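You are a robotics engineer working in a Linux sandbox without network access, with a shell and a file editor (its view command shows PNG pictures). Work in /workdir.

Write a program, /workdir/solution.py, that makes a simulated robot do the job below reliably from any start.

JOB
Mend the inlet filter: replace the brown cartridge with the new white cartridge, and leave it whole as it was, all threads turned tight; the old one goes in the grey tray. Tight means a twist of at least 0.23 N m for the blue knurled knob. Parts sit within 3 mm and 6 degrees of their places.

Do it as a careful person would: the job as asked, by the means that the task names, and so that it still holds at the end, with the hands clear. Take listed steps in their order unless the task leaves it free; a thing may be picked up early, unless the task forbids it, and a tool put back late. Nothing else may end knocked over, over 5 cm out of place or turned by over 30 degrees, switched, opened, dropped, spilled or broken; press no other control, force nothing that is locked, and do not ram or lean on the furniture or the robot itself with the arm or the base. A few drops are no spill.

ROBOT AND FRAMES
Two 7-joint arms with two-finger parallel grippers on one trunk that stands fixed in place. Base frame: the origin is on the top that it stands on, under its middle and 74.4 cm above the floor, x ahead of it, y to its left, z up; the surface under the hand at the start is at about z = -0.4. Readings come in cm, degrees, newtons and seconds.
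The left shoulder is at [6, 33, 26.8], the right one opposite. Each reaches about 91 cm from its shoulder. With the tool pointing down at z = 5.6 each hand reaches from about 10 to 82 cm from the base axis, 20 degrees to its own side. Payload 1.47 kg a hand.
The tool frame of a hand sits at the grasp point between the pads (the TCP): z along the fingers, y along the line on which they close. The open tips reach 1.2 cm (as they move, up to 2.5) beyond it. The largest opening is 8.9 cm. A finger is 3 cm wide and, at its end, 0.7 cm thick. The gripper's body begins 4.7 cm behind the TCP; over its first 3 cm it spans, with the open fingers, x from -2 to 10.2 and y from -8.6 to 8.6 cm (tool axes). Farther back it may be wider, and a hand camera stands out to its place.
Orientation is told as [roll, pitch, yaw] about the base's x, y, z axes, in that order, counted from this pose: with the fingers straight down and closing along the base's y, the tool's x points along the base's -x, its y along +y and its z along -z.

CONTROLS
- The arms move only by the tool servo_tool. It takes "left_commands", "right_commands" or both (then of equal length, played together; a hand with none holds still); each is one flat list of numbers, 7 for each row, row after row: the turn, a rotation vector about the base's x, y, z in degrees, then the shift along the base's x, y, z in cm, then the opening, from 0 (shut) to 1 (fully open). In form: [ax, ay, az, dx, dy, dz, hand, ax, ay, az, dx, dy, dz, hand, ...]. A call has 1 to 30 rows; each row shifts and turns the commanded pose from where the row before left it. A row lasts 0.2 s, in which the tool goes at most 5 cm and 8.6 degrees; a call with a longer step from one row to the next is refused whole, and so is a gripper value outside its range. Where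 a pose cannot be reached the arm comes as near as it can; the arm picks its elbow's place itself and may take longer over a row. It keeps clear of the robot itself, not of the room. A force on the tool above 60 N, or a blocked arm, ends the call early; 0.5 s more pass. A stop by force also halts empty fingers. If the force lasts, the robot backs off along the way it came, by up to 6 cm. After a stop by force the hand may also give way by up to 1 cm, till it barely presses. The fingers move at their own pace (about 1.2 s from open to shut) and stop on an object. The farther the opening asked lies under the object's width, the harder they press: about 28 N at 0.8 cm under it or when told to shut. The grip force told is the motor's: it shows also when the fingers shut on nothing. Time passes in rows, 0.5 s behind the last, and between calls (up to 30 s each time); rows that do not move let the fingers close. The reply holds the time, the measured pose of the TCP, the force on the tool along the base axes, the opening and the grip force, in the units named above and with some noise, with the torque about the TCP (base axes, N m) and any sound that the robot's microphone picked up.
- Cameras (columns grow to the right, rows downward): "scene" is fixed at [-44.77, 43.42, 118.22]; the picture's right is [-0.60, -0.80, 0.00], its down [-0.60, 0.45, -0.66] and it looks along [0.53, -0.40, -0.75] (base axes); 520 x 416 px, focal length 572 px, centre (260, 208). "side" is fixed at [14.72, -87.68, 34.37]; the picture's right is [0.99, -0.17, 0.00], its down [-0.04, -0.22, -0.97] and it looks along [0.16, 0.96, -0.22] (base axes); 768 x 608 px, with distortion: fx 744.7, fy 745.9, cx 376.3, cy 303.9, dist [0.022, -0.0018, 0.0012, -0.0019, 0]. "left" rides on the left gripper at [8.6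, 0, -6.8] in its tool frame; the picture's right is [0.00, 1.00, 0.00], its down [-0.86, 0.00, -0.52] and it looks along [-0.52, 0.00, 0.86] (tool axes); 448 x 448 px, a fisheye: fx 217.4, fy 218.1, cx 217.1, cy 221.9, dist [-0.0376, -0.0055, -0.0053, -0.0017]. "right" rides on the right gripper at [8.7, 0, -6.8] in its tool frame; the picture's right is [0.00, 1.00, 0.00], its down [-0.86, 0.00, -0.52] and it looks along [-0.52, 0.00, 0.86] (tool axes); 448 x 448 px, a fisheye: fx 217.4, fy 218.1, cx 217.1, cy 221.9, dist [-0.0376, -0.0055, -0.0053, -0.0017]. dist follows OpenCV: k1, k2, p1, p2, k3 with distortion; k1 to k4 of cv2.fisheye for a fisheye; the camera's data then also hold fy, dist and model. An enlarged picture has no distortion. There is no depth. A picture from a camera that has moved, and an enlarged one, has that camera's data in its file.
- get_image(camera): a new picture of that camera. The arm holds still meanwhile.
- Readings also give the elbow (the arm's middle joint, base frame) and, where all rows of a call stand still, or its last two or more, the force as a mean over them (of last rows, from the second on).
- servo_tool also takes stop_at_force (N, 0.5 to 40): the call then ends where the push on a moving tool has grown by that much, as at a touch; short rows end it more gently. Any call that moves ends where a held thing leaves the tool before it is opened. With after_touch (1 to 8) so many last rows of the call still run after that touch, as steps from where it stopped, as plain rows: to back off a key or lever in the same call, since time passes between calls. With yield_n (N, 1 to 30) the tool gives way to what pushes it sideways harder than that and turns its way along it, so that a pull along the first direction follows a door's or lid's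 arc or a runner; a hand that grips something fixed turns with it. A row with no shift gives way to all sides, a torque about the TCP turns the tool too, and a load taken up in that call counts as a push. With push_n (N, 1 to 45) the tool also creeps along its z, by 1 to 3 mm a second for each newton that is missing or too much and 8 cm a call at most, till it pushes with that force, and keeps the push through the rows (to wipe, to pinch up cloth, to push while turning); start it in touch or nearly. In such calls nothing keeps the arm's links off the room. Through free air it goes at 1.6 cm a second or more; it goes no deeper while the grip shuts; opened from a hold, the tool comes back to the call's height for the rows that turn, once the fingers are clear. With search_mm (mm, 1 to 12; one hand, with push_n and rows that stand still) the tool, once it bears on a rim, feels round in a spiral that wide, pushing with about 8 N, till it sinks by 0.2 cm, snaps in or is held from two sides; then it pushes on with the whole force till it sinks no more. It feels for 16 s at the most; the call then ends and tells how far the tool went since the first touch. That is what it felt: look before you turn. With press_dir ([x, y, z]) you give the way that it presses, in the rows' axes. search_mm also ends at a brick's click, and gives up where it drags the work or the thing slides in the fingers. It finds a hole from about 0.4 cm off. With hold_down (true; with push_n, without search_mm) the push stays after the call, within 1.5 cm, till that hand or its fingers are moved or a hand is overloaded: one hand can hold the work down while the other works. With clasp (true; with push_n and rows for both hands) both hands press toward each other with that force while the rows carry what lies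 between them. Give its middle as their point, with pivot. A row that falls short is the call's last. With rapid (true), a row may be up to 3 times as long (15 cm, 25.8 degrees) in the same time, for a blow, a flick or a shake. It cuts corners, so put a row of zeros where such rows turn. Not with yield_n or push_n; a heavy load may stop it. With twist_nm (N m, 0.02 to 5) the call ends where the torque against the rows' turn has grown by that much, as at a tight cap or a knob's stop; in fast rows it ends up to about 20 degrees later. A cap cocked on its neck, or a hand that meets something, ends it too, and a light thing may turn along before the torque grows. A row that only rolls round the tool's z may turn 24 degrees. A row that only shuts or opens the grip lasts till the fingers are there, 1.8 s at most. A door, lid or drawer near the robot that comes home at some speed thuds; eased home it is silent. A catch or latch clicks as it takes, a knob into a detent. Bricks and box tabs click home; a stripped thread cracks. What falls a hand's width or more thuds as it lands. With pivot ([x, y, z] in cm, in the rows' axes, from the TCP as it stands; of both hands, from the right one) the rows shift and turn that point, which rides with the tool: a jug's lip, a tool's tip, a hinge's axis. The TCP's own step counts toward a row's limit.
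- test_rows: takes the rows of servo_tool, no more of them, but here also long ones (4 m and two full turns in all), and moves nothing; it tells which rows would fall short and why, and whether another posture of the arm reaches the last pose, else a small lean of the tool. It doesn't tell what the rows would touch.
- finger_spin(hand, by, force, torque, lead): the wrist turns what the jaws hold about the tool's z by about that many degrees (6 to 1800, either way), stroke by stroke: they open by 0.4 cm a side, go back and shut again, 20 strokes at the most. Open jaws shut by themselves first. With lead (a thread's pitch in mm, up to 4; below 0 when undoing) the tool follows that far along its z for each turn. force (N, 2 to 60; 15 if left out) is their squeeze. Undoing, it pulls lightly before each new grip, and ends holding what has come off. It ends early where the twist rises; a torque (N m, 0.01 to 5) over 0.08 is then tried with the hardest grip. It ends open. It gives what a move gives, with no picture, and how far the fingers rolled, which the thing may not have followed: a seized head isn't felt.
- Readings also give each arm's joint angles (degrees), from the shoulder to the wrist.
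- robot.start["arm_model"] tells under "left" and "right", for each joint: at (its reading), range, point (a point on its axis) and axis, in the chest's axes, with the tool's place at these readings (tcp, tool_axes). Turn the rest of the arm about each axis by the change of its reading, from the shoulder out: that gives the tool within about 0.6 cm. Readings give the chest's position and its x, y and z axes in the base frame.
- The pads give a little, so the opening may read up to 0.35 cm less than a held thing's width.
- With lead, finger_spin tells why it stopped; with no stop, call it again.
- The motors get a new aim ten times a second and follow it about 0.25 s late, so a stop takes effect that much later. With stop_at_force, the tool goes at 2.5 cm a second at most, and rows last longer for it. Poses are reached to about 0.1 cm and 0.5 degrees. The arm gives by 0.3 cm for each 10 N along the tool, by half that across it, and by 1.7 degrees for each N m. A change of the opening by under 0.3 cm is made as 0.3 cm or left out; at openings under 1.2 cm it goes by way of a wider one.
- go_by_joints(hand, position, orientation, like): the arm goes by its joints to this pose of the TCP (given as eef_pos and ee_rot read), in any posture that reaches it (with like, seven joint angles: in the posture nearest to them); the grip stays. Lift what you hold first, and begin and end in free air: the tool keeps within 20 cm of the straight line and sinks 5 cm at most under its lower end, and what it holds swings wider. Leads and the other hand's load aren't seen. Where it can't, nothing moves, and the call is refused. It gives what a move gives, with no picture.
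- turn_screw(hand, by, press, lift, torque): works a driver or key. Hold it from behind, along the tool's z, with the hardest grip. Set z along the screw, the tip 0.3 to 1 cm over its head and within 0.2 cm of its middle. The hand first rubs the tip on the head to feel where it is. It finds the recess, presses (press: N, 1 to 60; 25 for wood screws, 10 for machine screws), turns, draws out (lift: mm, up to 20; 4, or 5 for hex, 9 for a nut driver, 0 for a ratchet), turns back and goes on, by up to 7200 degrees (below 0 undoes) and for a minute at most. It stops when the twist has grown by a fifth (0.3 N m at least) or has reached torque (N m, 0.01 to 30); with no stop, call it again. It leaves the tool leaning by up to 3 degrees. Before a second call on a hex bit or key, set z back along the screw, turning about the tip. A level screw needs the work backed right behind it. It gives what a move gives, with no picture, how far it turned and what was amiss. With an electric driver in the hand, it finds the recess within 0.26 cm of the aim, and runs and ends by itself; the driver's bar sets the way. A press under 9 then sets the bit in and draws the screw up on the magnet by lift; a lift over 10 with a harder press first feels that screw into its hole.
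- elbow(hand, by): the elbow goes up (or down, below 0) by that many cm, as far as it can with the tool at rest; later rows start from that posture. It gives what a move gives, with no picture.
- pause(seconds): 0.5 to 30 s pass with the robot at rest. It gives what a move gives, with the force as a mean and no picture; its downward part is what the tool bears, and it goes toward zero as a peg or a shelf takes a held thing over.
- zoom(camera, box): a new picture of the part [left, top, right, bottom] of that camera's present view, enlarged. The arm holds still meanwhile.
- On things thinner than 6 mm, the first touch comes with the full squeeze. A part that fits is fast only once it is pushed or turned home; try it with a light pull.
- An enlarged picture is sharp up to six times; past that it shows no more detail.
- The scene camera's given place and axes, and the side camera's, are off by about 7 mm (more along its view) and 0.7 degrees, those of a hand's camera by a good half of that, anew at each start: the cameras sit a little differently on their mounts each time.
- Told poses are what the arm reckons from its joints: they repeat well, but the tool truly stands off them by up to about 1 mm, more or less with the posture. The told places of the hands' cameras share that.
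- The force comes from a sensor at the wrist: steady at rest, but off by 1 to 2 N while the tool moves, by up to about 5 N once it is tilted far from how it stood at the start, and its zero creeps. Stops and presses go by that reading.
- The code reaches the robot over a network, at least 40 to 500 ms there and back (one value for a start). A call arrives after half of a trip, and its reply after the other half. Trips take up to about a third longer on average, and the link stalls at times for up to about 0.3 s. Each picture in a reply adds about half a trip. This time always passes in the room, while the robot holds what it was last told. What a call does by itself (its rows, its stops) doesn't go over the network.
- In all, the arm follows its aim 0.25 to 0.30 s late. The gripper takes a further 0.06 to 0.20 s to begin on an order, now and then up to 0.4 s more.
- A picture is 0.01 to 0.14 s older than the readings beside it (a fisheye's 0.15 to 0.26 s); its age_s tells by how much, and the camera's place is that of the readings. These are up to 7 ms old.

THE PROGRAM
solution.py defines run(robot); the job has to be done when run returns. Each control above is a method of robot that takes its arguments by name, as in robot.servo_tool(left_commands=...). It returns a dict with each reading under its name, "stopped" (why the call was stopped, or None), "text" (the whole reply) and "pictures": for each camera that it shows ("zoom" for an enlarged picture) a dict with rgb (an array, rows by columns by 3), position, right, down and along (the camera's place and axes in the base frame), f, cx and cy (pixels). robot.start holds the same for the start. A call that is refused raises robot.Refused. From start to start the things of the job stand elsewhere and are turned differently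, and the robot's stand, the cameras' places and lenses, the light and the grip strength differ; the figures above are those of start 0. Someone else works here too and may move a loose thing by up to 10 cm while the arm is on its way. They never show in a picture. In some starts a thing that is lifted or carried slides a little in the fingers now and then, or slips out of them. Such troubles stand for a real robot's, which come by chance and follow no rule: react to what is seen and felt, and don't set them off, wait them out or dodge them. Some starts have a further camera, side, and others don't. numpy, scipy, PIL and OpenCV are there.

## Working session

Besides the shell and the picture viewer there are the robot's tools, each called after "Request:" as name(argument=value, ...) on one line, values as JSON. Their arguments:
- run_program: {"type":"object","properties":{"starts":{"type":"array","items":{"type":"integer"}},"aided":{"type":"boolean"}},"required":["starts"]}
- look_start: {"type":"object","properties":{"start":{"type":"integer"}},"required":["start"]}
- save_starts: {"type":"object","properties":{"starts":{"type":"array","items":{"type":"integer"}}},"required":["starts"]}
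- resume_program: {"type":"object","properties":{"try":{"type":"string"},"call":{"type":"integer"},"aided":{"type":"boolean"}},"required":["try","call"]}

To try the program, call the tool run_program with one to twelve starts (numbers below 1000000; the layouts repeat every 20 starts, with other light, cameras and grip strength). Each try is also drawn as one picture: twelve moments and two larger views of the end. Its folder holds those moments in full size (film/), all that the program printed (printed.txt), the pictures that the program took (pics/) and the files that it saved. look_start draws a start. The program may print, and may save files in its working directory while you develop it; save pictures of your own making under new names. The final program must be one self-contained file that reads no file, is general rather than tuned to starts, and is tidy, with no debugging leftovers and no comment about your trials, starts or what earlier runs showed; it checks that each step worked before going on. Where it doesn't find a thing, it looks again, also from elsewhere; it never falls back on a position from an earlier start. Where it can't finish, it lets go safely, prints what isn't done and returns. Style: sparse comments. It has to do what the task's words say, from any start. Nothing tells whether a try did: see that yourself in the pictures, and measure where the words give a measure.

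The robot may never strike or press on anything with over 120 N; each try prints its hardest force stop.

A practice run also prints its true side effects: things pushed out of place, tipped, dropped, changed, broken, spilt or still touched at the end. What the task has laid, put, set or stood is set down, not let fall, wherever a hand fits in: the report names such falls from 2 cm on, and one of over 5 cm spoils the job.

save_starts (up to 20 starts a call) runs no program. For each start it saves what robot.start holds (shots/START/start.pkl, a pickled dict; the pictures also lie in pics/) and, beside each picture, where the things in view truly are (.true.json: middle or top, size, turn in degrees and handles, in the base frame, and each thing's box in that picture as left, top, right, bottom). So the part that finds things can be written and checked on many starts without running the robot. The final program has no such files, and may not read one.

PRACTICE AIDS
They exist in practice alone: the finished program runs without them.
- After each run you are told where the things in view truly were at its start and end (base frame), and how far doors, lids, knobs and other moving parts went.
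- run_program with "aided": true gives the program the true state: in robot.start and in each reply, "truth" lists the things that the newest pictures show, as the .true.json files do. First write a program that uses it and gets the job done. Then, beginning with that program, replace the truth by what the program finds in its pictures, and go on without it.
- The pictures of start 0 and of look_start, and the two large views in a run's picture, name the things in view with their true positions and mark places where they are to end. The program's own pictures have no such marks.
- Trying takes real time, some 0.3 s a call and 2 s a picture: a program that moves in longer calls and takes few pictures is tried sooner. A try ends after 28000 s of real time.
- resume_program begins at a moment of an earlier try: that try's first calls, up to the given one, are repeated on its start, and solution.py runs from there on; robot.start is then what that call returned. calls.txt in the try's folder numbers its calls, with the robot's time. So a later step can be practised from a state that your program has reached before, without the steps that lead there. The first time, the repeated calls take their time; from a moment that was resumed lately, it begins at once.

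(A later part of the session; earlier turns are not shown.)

```bash
cd /workdir && wc -l src/*.py && cat src/a_head.py src/b_view.py
```

```text
   92 src/a_head.py
  125 src/b_view.py
  121 src/c_table.py
  123 src/d_arm.py
   79 src/e_bench.py
  516 src/f_job.py
 1056 total
"""Replaces the cartridge of the inlet filter, guided by the hand cameras and by touch. Units: cm, degrees, N."""
from dataclasses import dataclass

import cv2
import numpy as np
from scipy import ndimage
from scipy.optimize import least_squares
from scipy.spatial.transform import Rotation

UP = np.array([0.0, 0.0, 1.0])
TOOL_DOWN = np.diag([-1.0, 1.0, -1.0])
FULL_OPEN = 8.9
HOUSING = np.s_[395:430, 150:290]  # the white gripper body in its own camera's picture
TIP = 2.4  # reach of the half-shut fingertips beyond the TCP

ROD_TOP = 13.1  # heights count from the table
TRAY_RIM = 3.0
TRAY_FLOOR = 0.4
TRAY_HALF = np.array([7.5, 6.0])
CARRY = 5.0  # least height of a carried part
CRUISE = 11.0  # and of an empty hand on its way

CELLS = np.stack(np.meshgrid(np.arange(-10.0, 71), np.arange(-55.0, 66), 0, indexing="ij"), -1)[:, :, 0]
LEVELS = np.arange(29.0)
MIDDLE = np.array([28.0, 2.0, 0.0])  # of the space before the robot
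SHOULDER = np.array([6.0, 33.0, 0.0])
OFF_ROBOT = np.min([np.hypot(CELLS[..., 0] - x, CELLS[..., 1] - y) - size
                    for x, y, size in ((0, 0, 5), (6, 33, 9), (6, -33, 9))], 0)
SURVEY = (((46, 8, 37), 150), ((34, 28, 37), 60), ((36, -12, 37), 45), ((27, 0, 35), 0))
STROKE = (10.0, 190.0)  # the yaws between which the knob is turned
STROKE_LEAD = 0.075  # its travel in one stroke
KNOB_SHUT, KNOB_OPEN = 2.5, 4.8
TORQUE = 0.5  # N m, well over the 0.23 asked for
MOUNT_SPREAD = (0.25, 0.25, 0.6, 0.4, 0.4, 0.4)


@dataclass(frozen=True)
class Part:
    name: str
    radius: float
    height: float
    seat: float  # height of its foot in the whole filter
    depth: float  # how far below its top the fingertips take it
    hue: str
    contrast: float  # least step in that hue against the table
    mark: tuple  # (radius, height) of the circles that bound its piece of that hue
    reversible: bool = True

    @property
    def mark_height(self):
        return (self.mark[0][1] + self.mark[-1][1]) / 2


KNOB = Part("knob", 1.8, 1.8, 12.1, 1.5, "blue", 0.7, ((1.78, 0.0), (1.78, 1.45), (1.5, 1.8)), False)
BOWL = Part("bowl", 2.85, 9.3, 2.8, 2.4, "blue", 0.7, ((2.85, 8.9), (2.85, 9.15), (2.7, 9.3)), False)
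ORANGE = Part("orange ring", 2.1, 1.7, 9.5, 1.5, "orange", 0.4, ((2.1, 0.0), (2.1, 1.66)))
BLACK = Part("black ring", 2.1, 2.4, 7.1, 2.1, "black", 0.6, ((2.1, 0.02), (2.1, 2.36)))
OLD = Part("brown cartridge", 2.1, 3.6, 3.5, 0.9, "blue", 0.3, ((2.1, 3.33), (2.07, 3.6)))
NEW = Part("white cartridge", 2.1, 3.6, 3.5, 0.9, "blue", 0.7, ((2.1, 3.33), (2.07, 3.6)))


class Fault(Exception):
    """A step did not work."""


class Slipped(Fault):
    """The part is no longer in the fingers."""


def turn(vector):
    return Rotation.from_rotvec(vector, degrees=True).as_matrix()


def turn_between(start, end):
    return Rotation.from_matrix(end @ start.T).as_rotvec(degrees=True)


def attitude(yaw, lean=0.0):
    """Tool axes for a yaw; a positive lean lowers the hand camera."""
    return turn([0, 0, yaw]) @ turn([0, -lean, 0]) @ TOOL_DOWN


def length(vectors):
    return np.linalg.norm(vectors, axis=-1)


def unit(vectors):
    return vectors / np.maximum(length(vectors), 1e-9)[..., None]


def flat(vectors):
    return vectors * np.array([1.0, 1.0, 0.0])


class View:
    """A picture with its camera; mount corrects the told pose (shift and turn in the camera's axes)."""

    def __init__(self, picture, mount):
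        self.picture = picture
        self.f = picture["f"]
        light = np.log(cv2.GaussianBlur(picture["rgb"].astype(np.float32), (0, 0), 0.6) + 10)
        red, green, blue = np.moveaxis(light, 2, 0)
        self.light = light
        self.hues = {"blue": blue - red, "orange": 1.5 * red - 1.2 * green - 0.3 * blue, "black": -light.max(2)}
        self.remount(mount)

    def remount(self, mount):
        told = np.array([self.picture[name] for name in ("right", "down", "along")], float).T
        self.mount = mount
        self.place = self.picture["position"] + told @ mount[:3]
        self.axes = told @ turn(mount[3:])

    def project(self, points):
        picture = self.picture
        local = (points - self.place) @ self.axes
        if picture.get("model") == "fisheye":
            radius = np.maximum(length(local[..., :2]), 1e-9)
            angle = np.minimum(np.arctan2(radius, local[..., 2]), 1.3)
            scale = angle * np.polyval([*picture["dist"][::-1], 1.0], angle ** 2) / radius
        else:
            scale = 1 / np.maximum(local[..., 2], 0.1)
        focal = [self.f, picture.get("fy", self.f)]
        return local[..., :2] * scale[..., None] * focal + [picture["cx"], picture["cy"]]


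def sample(image, pixels, outside=np.nan):
    return ndimage.map_coordinates(image, [pixels[..., 1], pixels[..., 0]], order=1, cval=outside)


@dataclass
class Pose:
    centre: np.ndarray
    axis: np.ndarray
    match: float = 0.0  # share of the outline that the pictures bear out

    @property
    def tilt(self):
        return np.degrees(np.arccos(np.clip(self.axis[2], -1, 1)))


def frame(axis):
    across = unit(np.cross(axis, [0.6, 0.48, 0.64]))
    return np.array([across, np.cross(axis, across), axis]).T


def outline(view, part, centre, axes, count=80):
    """Points on the silhouette of a part's mark in its own frame, their pixels and outward normals."""
    angle = np.linspace(0, 2 * np.pi, 90, endpoint=False)
    cloud = np.vstack([np.c_[r * np.cos(angle), r * np.sin(angle), np.full(90, z - part.height / 2)]
                       for r, z in part.mark])
    if part.reversible and axes[:, 2] @ (view.place - centre) < 0:
        cloud = -cloud
    pixels = view.project(centre + cloud @ axes.T)
    hull = cv2.convexHull(pixels.astype(np.float32), returnPoints=False)[:, 0]
    hull = np.append(hull, hull[0])
    arc = np.r_[0, np.cumsum(length(np.diff(pixels[hull], axis=0)))]
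    stations = np.linspace(0, arc[-1], count, endpoint=False)
    points = np.stack([np.interp(stations, arc, column) for column in cloud[hull].T], 1)
    pixels = view.project(centre + points @ axes.T)
    along = unit(np.roll(pixels, -1, 0) - np.roll(pixels, 1, 0))
    return points, pixels, along[:, ::-1] * [1, -1]


def edges(view, part, centre, axes, reach):
    """Pairs the outline with the places near it where the part's hue falls off."""
    points, pixels, normals = outline(view, part, centre, axes)
    scale = view.f / length(centre + axes @ points.mean(0) - view.place)
    gap, tolerance = max(1.2, 0.05 * scale), max(1.0, 0.06 * scale)
    steps = np.linspace(-1, 1, 61)
    lines = pixels[:, None] + normals[:, None] * steps[:, None] * max(reach * scale, 2 * tolerance)
    hue = view.hues[part.hue]
    fall = np.nan_to_num(sample(hue, lines - gap * normals[:, None]) - sample(hue, lines + gap * normals[:, None]))
    best = np.arange(len(points)), np.argmax(fall * (1 - 0.4 * steps ** 2), 1)
    clear = fall[best] > 0.3 * part.contrast
    return points[clear], lines[best][clear], normals[clear] / tolerance


def fit(views, part, guess, shift=(3, 3, 0), tilt=(0, 0, 0), mount=(0,) * 6, reach=0.8):
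    """Lays a part's outline on the pictures; shift, tilt and mount tell how unsure each figure is."""
    spread = np.r_[shift, tilt, mount].astype(float)
    free = np.diag(spread)[:, spread > 0]
    first_axes, first_mount = frame(guess.axis), views[0].mount

    def posed(values):
        change = free @ values
        if any(mount):
            for view in views:
                view.remount(first_mount + change[6:])
        return guess.centre + change[:3], turn(change[3:6]) @ first_axes

    def misses(values, pairs):
        centre, axes = posed(values)
        return np.concatenate([((view.project(centre + points @ axes.T) - found) * normals).sum(1)
                               for view, (points, found, normals) in zip(views, pairs)])

    def costs(values, pairs, width):
        miss = misses(values, pairs) / width
        return np.r_[np.sign(miss) * np.sqrt(np.log1p(miss ** 2)), values]

    values = np.zeros(free.shape[1])
    for span, width in ((reach, 3.0), (reach / 2, 1.5), (reach / 4, 0.7), (0, 0.5)):
        pairs = [edges(view, part, *posed(values), span) for view in views]
        values = least_squares(costs, values, args=(pairs, width), max_nfev=12).x
    centre, axes = posed(values)
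    return Pose(centre, axes[:, 2], np.sum(np.abs(misses(values, pairs)) < 1) / (80 * len(views)))


def best_of(finds):
    return max(finds, key=lambda find: find.match, default=Pose(np.zeros(3), UP))


def standing(part, place, foot):
    return Pose(flat(place) + UP * (foot + part.height / 2), UP)


def mark_of(part, pose):
    return pose.centre + pose.axis * (part.mark_height - part.height / 2)
```

```bash
cd /workdir && cat src/c_table.py src/d_arm.py
```

```text
def tints(view):
    return cv2.blur(view.light[..., ::2] - view.light[..., 1:2], (3, 3))


def palette_of(view):
    """The tint of white, from the hand's housing, and how the table's differs from it."""
    tint = tints(view)
    white = np.median(tint[HOUSING], (0, 1))
    pixels = view.project(CELLS[length(CELLS - MIDDLE) < 40])
    seen = np.stack([sample(layer, pixels) for layer in np.moveaxis(tint - white, 2, 0)], 1)
    return white, np.median(seen[seen[:, 0] - seen[:, 1] > 0.12], 0)


class Overview(View):
    """A whole picture of a hand camera, with the bare table marked in it."""

    def __init__(self, picture, mount, palette):
        super().__init__(picture, mount)
        white, wood = palette
        tint, full = tints(self) - white, length(wood)
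        along, aside = tint @ wood / full, tint @ [wood[1], -wood[0]] / full
        bare = (along > 0.5 * full) & (along < 1.5 * full + 0.08) & (np.abs(aside) < 0.04 + 0.3 * along)
        self.plain = {name: np.median(hue[bare]) for name, hue in self.hues.items()}
        self.plain["blue"] = white[1] - white[0]
        bare = ndimage.binary_opening(bare & (self.hues["black"] < self.plain["black"] + 0.9), np.ones((3, 3)))
        patches, _ = ndimage.label(bare)
        self.bare = (bare & (np.bincount(patches.ravel())[patches] > 600)).astype(float)

    def plan(self, image, height):
        """An image laid out on the cells at a height; NaN where the picture shows the hand or nothing."""
        pixels = self.project(CELLS + UP * height)
        across, down = np.moveaxis((pixels - [self.picture["cx"], self.picture["cy"]]) / self.f, -1, 0)
        shown = (np.hypot(across, down) < 0.97) & ((down < 0.08) | (np.abs(across) > 0.65) & (down < 0.35))
        return np.where(shown, sample(image, pixels), np.nan)

    def blank(self, image, part, pose):
        cv2.fillConvexPoly(image, cv2.convexHull(self.project(body(part, pose, 0.3)).astype(np.int32)), np.nan)


def carve(views, table):
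    """An upper bound of the height on each cell: wherever bare table shows through, there is air."""
    heights = np.full(CELLS.shape[:2], LEVELS[-1])
    for view in views:
        for level in LEVELS:
            heights[(view.plan(view.bare, table + level) > 0.5) & (heights > level)] = level
    return ndimage.grey_closing(heights, 3)


def merged(layers, unseen):
    return np.ma.masked_invalid(layers).mean(0).filled(unseen)


def contrast(layer, inside, around):
    return cv2.filter2D(layer, -1, inside / inside.sum() - around / around.sum())


def likely_places(views, part, height, allowed, others):
    """Where patches of a part's hue and about its size lie, if they are at that height; best first."""
    layers = []
    for view in views:
        alike = np.clip(2 * (cv2.blur(view.hues[part.hue], (3, 3)) - view.plain[part.hue]) / part.contrast - 1, 0, 1)
        for other, pose in others:
            view.blank(alike, other, pose)
        layers.append(view.plan(alike, height))
    distance = np.hypot(*np.mgrid[-6:7, -6:7])
    score = contrast(merged(layers, 0), distance < part.radius, np.abs(distance - part.radius - 1.8) < 0.8)
    peaks = (score == ndimage.maximum_filter(score, 5)) & (score > 0.1) & allowed
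    return (CELLS[peaks] + UP * height)[np.argsort(-score[peaks])][:2 + 2 * len(views)]


@dataclass
class Tray:
    centre: np.ndarray
    yaw: float
    match: float = 0.0

    def outside(self, points):
        """How far points lie outside the rim; below 0 within it."""
        return np.max(np.abs((points - self.centre) @ turn([0, 0, self.yaw]))[..., :2] - TRAY_HALF, -1)


def find_tray(views, table, allowed):
    covered = merged([1 - view.plan(view.bare, table + TRAY_RIM / 2) for view in views], 0.5)
    offsets = np.moveaxis(np.mgrid[-13:14, -13:14, :1], 0, -1)[:, :, 0]
    found = []
    for yaw in range(0, 180, 6):
        outside = Tray(np.zeros(3), yaw).outside(offsets)
        score = contrast(covered, np.abs(outside + 1.2) < 1.2, np.abs(outside - 1.6) < 1) * allowed
        found.append(Tray(CELLS.reshape(-1, 3)[score.argmax()] + UP * table, yaw, score.max()))
    return best_of(found)


def body(part, pose, margin=0.0):
    """Points all over a part."""
    angle, radius, z = np.meshgrid(np.linspace(0, 2 * np.pi, 16, endpoint=False), [0.5, 1], np.linspace(-1, 1, 4))
    points = np.stack([radius * np.cos(angle), radius * np.sin(angle), z], -1).reshape(-1, 3)
    return pose.centre + points * (np.array([part.radius, part.radius, part.height / 2]) + margin) @ frame(pose.axis).T


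def hand_shape(opening):
    """Points on the fingers, the housing, the camera and the wrist, in the tool's frame."""
    fingers = [(x, opening / 2 + out, z) for x in (-1.5, 0, 1.5)
               for out, z in ((0, TIP), (0.8, TIP), (1.3, 0), (2.2, -2), (4, -3.5), (4.2, -6))]
    housing = [(x, y, -4.7) for x in (-2, 0, 2, 4.5, 7, 10.2) for y in (0, 2.5)]
    wrist = [(x, y, z) for x, y in ((-4, 0), (-3.5, 4), (0, 7.5), (3.5, 4), (4, 0)) for z in (-8, -12, -16, -20)]
    half = np.array(fingers + housing + wrist + [(11.5, 2, -8), (11.5, 2, -11)])
    return np.vstack([half, half * [1, -1, 1]])


class Room:
    """Tells how far points are from all that stands on the table."""

    def __init__(self, heights, table):
        self.corner = CELLS[0, 0] + UP * table
        self.field = ndimage.distance_transform_edt(np.arange(45) >= heights[..., None]) - 0.5

    def gap(self, points):
        index = np.moveaxis(points - self.corner, -1, 0)
        return ndimage.map_coordinates(self.field, index, order=1, mode="nearest").min(-1)


class Arm:
    """Keeps track of one hand's commanded pose: place, unwrapped yaw, lean and opening."""

    def __init__(self, robot, side):
        self.robot, self.side = robot, side
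        self.sign = 1 if side == "left" else -1
        self.reply = robot.start
        self.mount = np.zeros(6)
        self.palette = palette_of(View(robot.start["pictures"][side], self.mount))
        self.yaw = self.lean = 0.0
        self.opening = FULL_OPEN
        self.adopt()

    def reading(self, name):
        return np.array(self.reply[f"{self.side}_{name}"], float)

    @property
    def place(self):
        return self.reading("eef_pos")

    @property
    def axes(self):
        return Rotation.from_euler("xyz", self.reading("ee_rot"), degrees=True).as_matrix() @ TOOL_DOWN

    def adopt(self):
        """Takes the measured pose as the commanded one."""
        self.aim, self.aim_axes = self.place, self.axes
        across = self.aim_axes[:, 1]
        yaw = np.degrees(np.arctan2(-across[0], across[1]))
        self.yaw += (yaw - self.yaw + 180) % 360 - 180
        self.lean = np.degrees(np.arcsin(-self.aim_axes[2, 0]))

    def unwound(self, place, yaw):
        """The same yaw, counted so that the wrist stays within its range at that place."""
        x, y, _ = place - SHOULDER * [1, self.sign, 0]
        bearing = np.degrees(np.arctan2(y, x))
        return bearing + self.sign * (self.sign * (yaw - bearing) % 360)

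    def take_posture(self, place, yaw, joints):
        """Goes by the joints; place and yaw are mirrored for the right arm."""
        self.reply = self.robot.go_by_joints(hand=self.side, position=[place[0], self.sign * place[1], place[2]],
                                             orientation=[0, 0, self.sign * yaw], like=joints)
        self.yaw = self.sign * yaw
        self.adopt()

    def rows(self, poses):
        rows, place, axes = [], self.aim, self.aim_axes
        for goal, yaw, lean, opening in poses:
            goal_axes = attitude(yaw, lean)
            rows += [*turn_between(axes, goal_axes), *(goal - place), min(opening / FULL_OPEN, 1.0)]
            place, axes = goal, goal_axes
        return {f"{self.side}_commands": [float(v) for v in rows]}

    def play(self, poses, **options):
        """Goes through the poses; tells whether a touch or twist that was asked for ended it."""
        for first in range(0, len(poses), 30):
            batch, start = poses[first:first + 30], self.aim
            self.reply = self.robot.servo_tool(**self.rows(batch), **options)
            why = self.reply["stopped"] or ""
            goal, yaw, lean, self.opening = batch[-1]
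            if not why and "out of reach" not in self.reply["text"]:
                self.aim, self.aim_axes, self.yaw, self.lean = goal, attitude(yaw, lean), yaw, lean
                continue
            if "row's line" in why and abs(yaw - self.yaw) + abs(lean - self.lean) < 1.5:
                way = unit(goal - start)
                self.aim = start + way * ((self.place - start) @ way)
                return True
            self.yaw = (self.yaw + yaw) / 2
            self.adopt()
            if "left the tool" in why:
                raise Slipped("the part left the fingers")
            if "row's line" in why or "torque grew" in why:
                return True
            raise Fault(why or "a pose was out of reach")
        return False

    def line(self, place=None, yaw=None, lean=None, opening=None, step=4.0, start=None):
        start = start or (self.aim, self.yaw, self.lean, self.opening)
        end = [old if new is None else new for old, new in zip(start, (place, yaw, lean, opening))]
        shift = np.asarray(end[0], float) - start[0]
        swing = np.hypot(end[1] - start[1], end[2] - start[2])
        pure_roll = length(shift[:2]) < 0.05 and abs(shift[2]) < 0.2 and start[2] == end[2] == 0
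        count = int(max(1, np.ceil(length(shift) / step), np.ceil(swing / (15 if pure_roll else 7))))
        return [(start[0] + shift * t, start[1] + (end[1] - start[1]) * t, start[2] + (end[2] - start[2]) * t, end[3])
                for t in np.arange(1, count + 1) / count]

    def move(self, place=None, yaw=None, lean=None, opening=None, step=3.0):
        poses = self.line(place, yaw, lean, opening, step)
        self.play(poses + poses[-1:])

    def steer(self, place, yaw, lean=0.0, step=1.5):
        """A move that also makes up for what the arm is off by now."""
        self.adopt()
        self.move(place, yaw, lean, step=step)

    def feel(self, place, force, step=0.25):
        return self.play(self.line(place, step=step), stop_at_force=force)

    def fingers(self, opening):
        self.play([(self.aim, self.yaw, self.lean, opening)] * 3)

    def reaches(self, poses):
        stride = -(-len(poses) // 29)
        return "every row" in self.robot.test_rows(**self.rows(poses[::stride] + poses[-1:]))["text"]

    def grips(self, part):
        return abs(self.reading("width") - 2 * part.radius) < 0.45 and self.reading("finger_force") > 5

    def look(self):
        return Overview(self.robot.get_image(camera=self.side)["pictures"][self.side], self.mount, self.palette)

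    def close_up(self, centre, radius):
        """An enlarged picture of the ball round a point."""
        start = self.robot.start
        view = View(start["pictures"][self.side], self.mount)
        then = Rotation.from_euler("xyz", start[f"{self.side}_ee_rot"], degrees=True).as_matrix() @ TOOL_DOWN
        point = start[f"{self.side}_eef_pos"] + then @ self.axes.T @ (centre - self.place)
        half = np.clip(view.f * radius / length(point - view.place), 25, 130)
        middle = np.clip(view.project(point), half, np.array(view.light.shape[1::-1]) - half)
        box = [int(v) for v in (*(middle - half), *(middle + half))]
        return View(self.robot.zoom(camera=self.side, box=box)["pictures"]["zoom"], self.mount)
```

```bash
cd /workdir && cat src/e_bench.py; cat dev/spy.py; cat build.sh; cat dev/sum.py; cat dev/ed.py; cat dev/data.py
```

```text
class Bench:
    """What is known of the table and the things on it."""

    def __init__(self, views):
        self.table = 0.0
        self.fixed = carve(views, self.table)
        near = (OFF_ROBOT > 1) & (length(CELLS - MIDDLE) < 45)
        self.poses = {}
        for part, foot in ((BOWL, BOWL.seat), (NEW, 0.0)):
            places = likely_places(views, part, foot + part.mark_height, near, self.poses.items())
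            self.poses[part] = best_of(fit(views, part, standing(part, place, foot), (2, 2, 1), reach=1.2)
                                       for place in places)
            note('survey', part.name, np.array([fit(views, part, standing(part, place, foot), (2, 2, 1), reach=1.2).match for place in places])) #dev
            if self.poses[part].match < 0.25:
                raise Fault(f"the {part.name} was not found")
        self.rod = flat(self.poses[BOWL].centre)
        self.tray = find_tray(views, self.table, near & (length(CELLS - self.rod) > 8))
        if self.tray.match < 0.65:
            raise Fault("the tray was not found")
        for zone, top in ((length(CELLS - self.rod) < 8, 3), (length((CELLS - self.rod) / [6, 14, 1]) < 1, 3),
                          (length(flat(CELLS - self.poses[NEW].centre)) < 4, 0),
                          (self.tray.outside(CELLS) < 2.5, 0), (OFF_ROBOT < 3, 1)):
            self.fixed[zone] = np.minimum(self.fixed[zone], top)

    def seated(self, part):
        return standing(part, self.rod, self.table + part.seat)

    def settled(self, part, pose):
        """A part that is seen about in its seat has no room to be anywhere else."""
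        seated = self.seated(part)
        return Pose(seated.centre, UP, pose.match) if length(pose.centre - seated.centre) < 0.55 else pose

    def on_rod(self, pose):
        return length(flat(pose.centre - self.rod)) < 1.2

    def heights(self, without):
        heights = np.maximum(self.fixed, TRAY_RIM * (np.abs(self.tray.outside(CELLS) + 0.1) < 0.6))
        heights[length(CELLS - self.rod) < 0.9] = ROD_TOP
        for part, pose in self.poses.items():
            if part is not without:
                points = body(part, pose) - CELLS[0, 0]
                index = np.clip(points[:, :2].round().astype(int), 0, np.array(heights.shape) - 1)
                np.maximum.at(heights, tuple(index.T), points[:, 2] - self.table)
        return heights

    def free_spots(self, part, near):
        """Places on the table with room for a part and the hand; best first."""
        heights = self.heights(part)
        wants = ((ndimage.distance_transform_edt(heights == 0), 8.5 if part is BOWL else 6.5),
                 (ndimage.distance_transform_edt(heights < 5), 9), (OFF_ROBOT, 12), (CELLS[..., 0], 15))
        cost = length(flat(CELLS - near)) + sum(np.maximum(want - have, 0) ** 2 * 100 / want ** 2 * 2
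                                                for have, want in wants)
        spots = []
        for _ in range(3):
            spots.append(CELLS.reshape(-1, 3)[cost.argmin()] + UP * self.table)
            cost[length(flat(CELLS - spots[-1])) < 5] = np.inf
        return spots

    def places_of(self, part, view):
        others = [(other, pose) for other, pose in self.poses.items() if other is not part]
        allowed = ndimage.minimum_filter(self.fixed, 3) < 4
        return likely_places([view], part, self.table + part.mark_height, allowed, others)

    def review(self, view):
        """Follows the tray and the standing parts, should they have been moved."""
        tray = find_tray([view], self.table, ndimage.maximum_filter(self.fixed, 7) == 0)
        if tray.match > 0.75:
            if length(flat(tray.centre - self.tray.centre)) > 1.5: note('REVIEW tray', self.tray.centre, tray.centre, tray.match, SPY.truth.get('grey tray', {}).get('centre')) #dev
            self.tray = tray
        for part, pose in self.poses.items():
            if self.on_rod(pose) or pose.tilt > 10 or fit([view], part, pose, (0.3, 0.3, 0), reach=0.5).match > 0.5:
                continue
            found = best_of(fit([view], part, standing(part, place, self.table), reach=1.2)
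                            for place in self.places_of(part, view) if length(flat(place - pose.centre)) < 13)
            if found.match > 0.8:
                note('REVIEW', part.name, pose.centre, found.centre, found.match, truth_of(part)) #dev
                self.poses[part] = found
class Spy:
    """development only: logs calls, keeps truth"""
    def __init__(s,r):
        global SPY; SPY=s; s.t=0; s.read=None; s.r=r; s.start=r.start; s.Refused=r.Refused; s.truth={}; s.n=0; s.up(r.start); s.log=open('calls.log','w'); s.k=0
        for c in ('left','right'):
            if c in r.start.get('pictures',{}): s.keep(c,r.start['pictures'][c])
    def up(s,r):
        for t in r.get('truth',[]): s.truth[t['name']]=t
    def keep(s,c,p):
        import pickle
        q=dict(p); q['rgb']=cv2.imencode('.png',p['rgb'])[1]; q['truth']=dict(s.truth); q['read']=getattr(s,'read',None)
        pickle.dump(q,open('p%03d_%s.pkl'%(s.n,c),'wb'))
    def __getattr__(s,name):
        def call(**kw):
            r=getattr(s.r,name)(**kw); s.n+=1; s.up(r)
            h='right' if 'right_commands' in kw else 'left'
            o={k:(len(v)//7 if k.endswith('commands') else v) for k,v in kw.items()}
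            if h+'_eef_pos' in r:
                s.t=r['time']; s.read={k:v for k,v in r.items() if k.startswith('left_')}
                ex={k:v for k,v in r.items() if not k.startswith(('left_','right_','chest','truth','text','pictures','time','stopped')) and 'allow a turn' not in k}
                print(s.n,name,*o.values(),'t',r['time'],r[h+'_eef_pos'],r[h+'_ee_rot'],'F',r[h+'_ft_force'],'T',r[h+'_torque'],'w',r[h+'_width'],r[h+'_finger_force'],'E',np.round(r[h+'_elbow']),'J7',r[h+'_joint angles'][6],(r['stopped'] or '')[:75],ex or '',file=s.log,flush=True)
            else: print(s.n,name,o,r['text'][:110] if name=='test_rows' else '',file=s.log,flush=True)
            for c,p in r.get('pictures',{}).items(): s.keep(c,p)
            return r
        return call


import builtins
_notes=open('notes.log','w')
SPY=None
np.set_printoptions(precision=2,suppress=True,linewidth=200)
def note(*a): builtins.print(SPY and SPY.n,*[round(float(x),2) if isinstance(x,(float,np.floating)) else x for x in a],file=_notes,flush=True)
def truth_of(part):
    t=SPY.truth.get({'knob':'blue knurled knob','bowl':'clear filter bowl','orange ring':'orange softener ring','black ring':'black carbon ring'}.get(part.name,part.name))
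    return (t['centre'],t['tilt']) if t else ''


#!/bin/bash
# build.sh dev|final
cd /workdir
if [ "$1" = final ]; then cat src/[a-f]_*.py | grep -v '#dev$' > solution.py
else (cat src/[a-e]_*.py; echo; cat dev/spy.py src/f_job.py $2) > solution.py; fi
python -m py_compile solution.py && wc -l solution.py
import sys,glob,re
for d in sorted(glob.glob(f'/workdir/runs/{sys.argv[1]}_start*'),key=lambda d:int(d.split('start')[-1])):
    try: L=open(d+'/notes.log').read().splitlines()
    except OSError: continue
    pat=sys.argv[2] if len(sys.argv)>2 else 'FAULT|REVIEW|search'
    hits=[l[:150] for l in L if re.search(pat,l)]
    print(d.split('/')[-1],open(d+'/printed.txt').read().strip()[-400:][:90] if 'Done.' not in open(d+'/printed.txt').read() else 'Done')
    for l in hits[:int(sys.argv[3]) if len(sys.argv)>3 else 6]: print('    ',l)
def sub(name,*pairs):
    f='/workdir/src/'+name+'.py'; s=open(f).read()
    for a,b in zip(pairs[::2],pairs[1::2]):
        assert s.count(a)==1,(name,s.count(a),a[:70]); s=s.replace(a,b)
    open(f,'w').write(s)
def redef(name,head,new):
    """replace the def/class starting with head up to the next one of equal or lower indent"""
    import re
    f='/workdir/src/'+name+'.py'; s=open(f).read(); assert s.count(head)==1,(head,s.count(head))
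    i=s.index(head); i0=s.rfind('\n',0,i)+1; ind=i-i0
    m=re.compile(r'\n\n+ {0,%d}[^ \n]'%ind).search(s,i)
    j=m.start()+1 if m else len(s)
    open(f,'w').write(s[:i0]+new.lstrip('\n')+s[j:])
import pickle,glob,cv2,numpy as np,os
def load(f):
    p=pickle.load(open(f,'rb')); p['rgb']=cv2.imdecode(p['rgb'],1); p['file']=f
    for k in ('position','right','down','along'): p[k]=np.array(p[k],float)
    return p
def files(run,kind='*'): return sorted(glob.glob(f'/workdir/runs/{run}/p*_{kind}.pkl'))
RUNS=['014_start16']+['015_start%d'%s for s in (1,2,3,4,6,9,12,13,15,17)]
def mosaic(ims,cols,size,out='/workdir/dev/m.png',names=None):
    o=[]
    for i,im in enumerate(ims):
        if im.ndim==2: im=np.dstack([im]*3)
        im=np.clip(im,0,255).astype(np.uint8)
        s=size/max(im.shape[:2]); im=cv2.resize(im,None,fx=s,fy=s,interpolation=cv2.INTER_AREA if s<1 else cv2.INTER_LINEAR)
        c=np.zeros((size,size,3),np.uint8); c[:im.shape[0],:im.shape[1]]=im[:size,:size]
        if names: cv2.putText(c,str(names[i]),(3,14),0,0.45,(255,255,0),1)
        o.append(c)
    while len(o)%cols: o.append(np.zeros_like(o[0]))
    cv2.imwrite(out,np.vstack([np.hstack(o[i:i+cols]) for i in range(0,len(o),cols)])[:,:,::-1])
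def note(*a): pass
def src(*names):
    return ''.join(open('/workdir/src/'+n+'.py').read() for n in names)
NAME={'knob':'blue knurled knob','bowl':'clear filter bowl','orange ring':'orange softener ring','black ring':'black carbon ring','brown cartridge':'brown cartridge','white cartridge':'white cartridge'}
```

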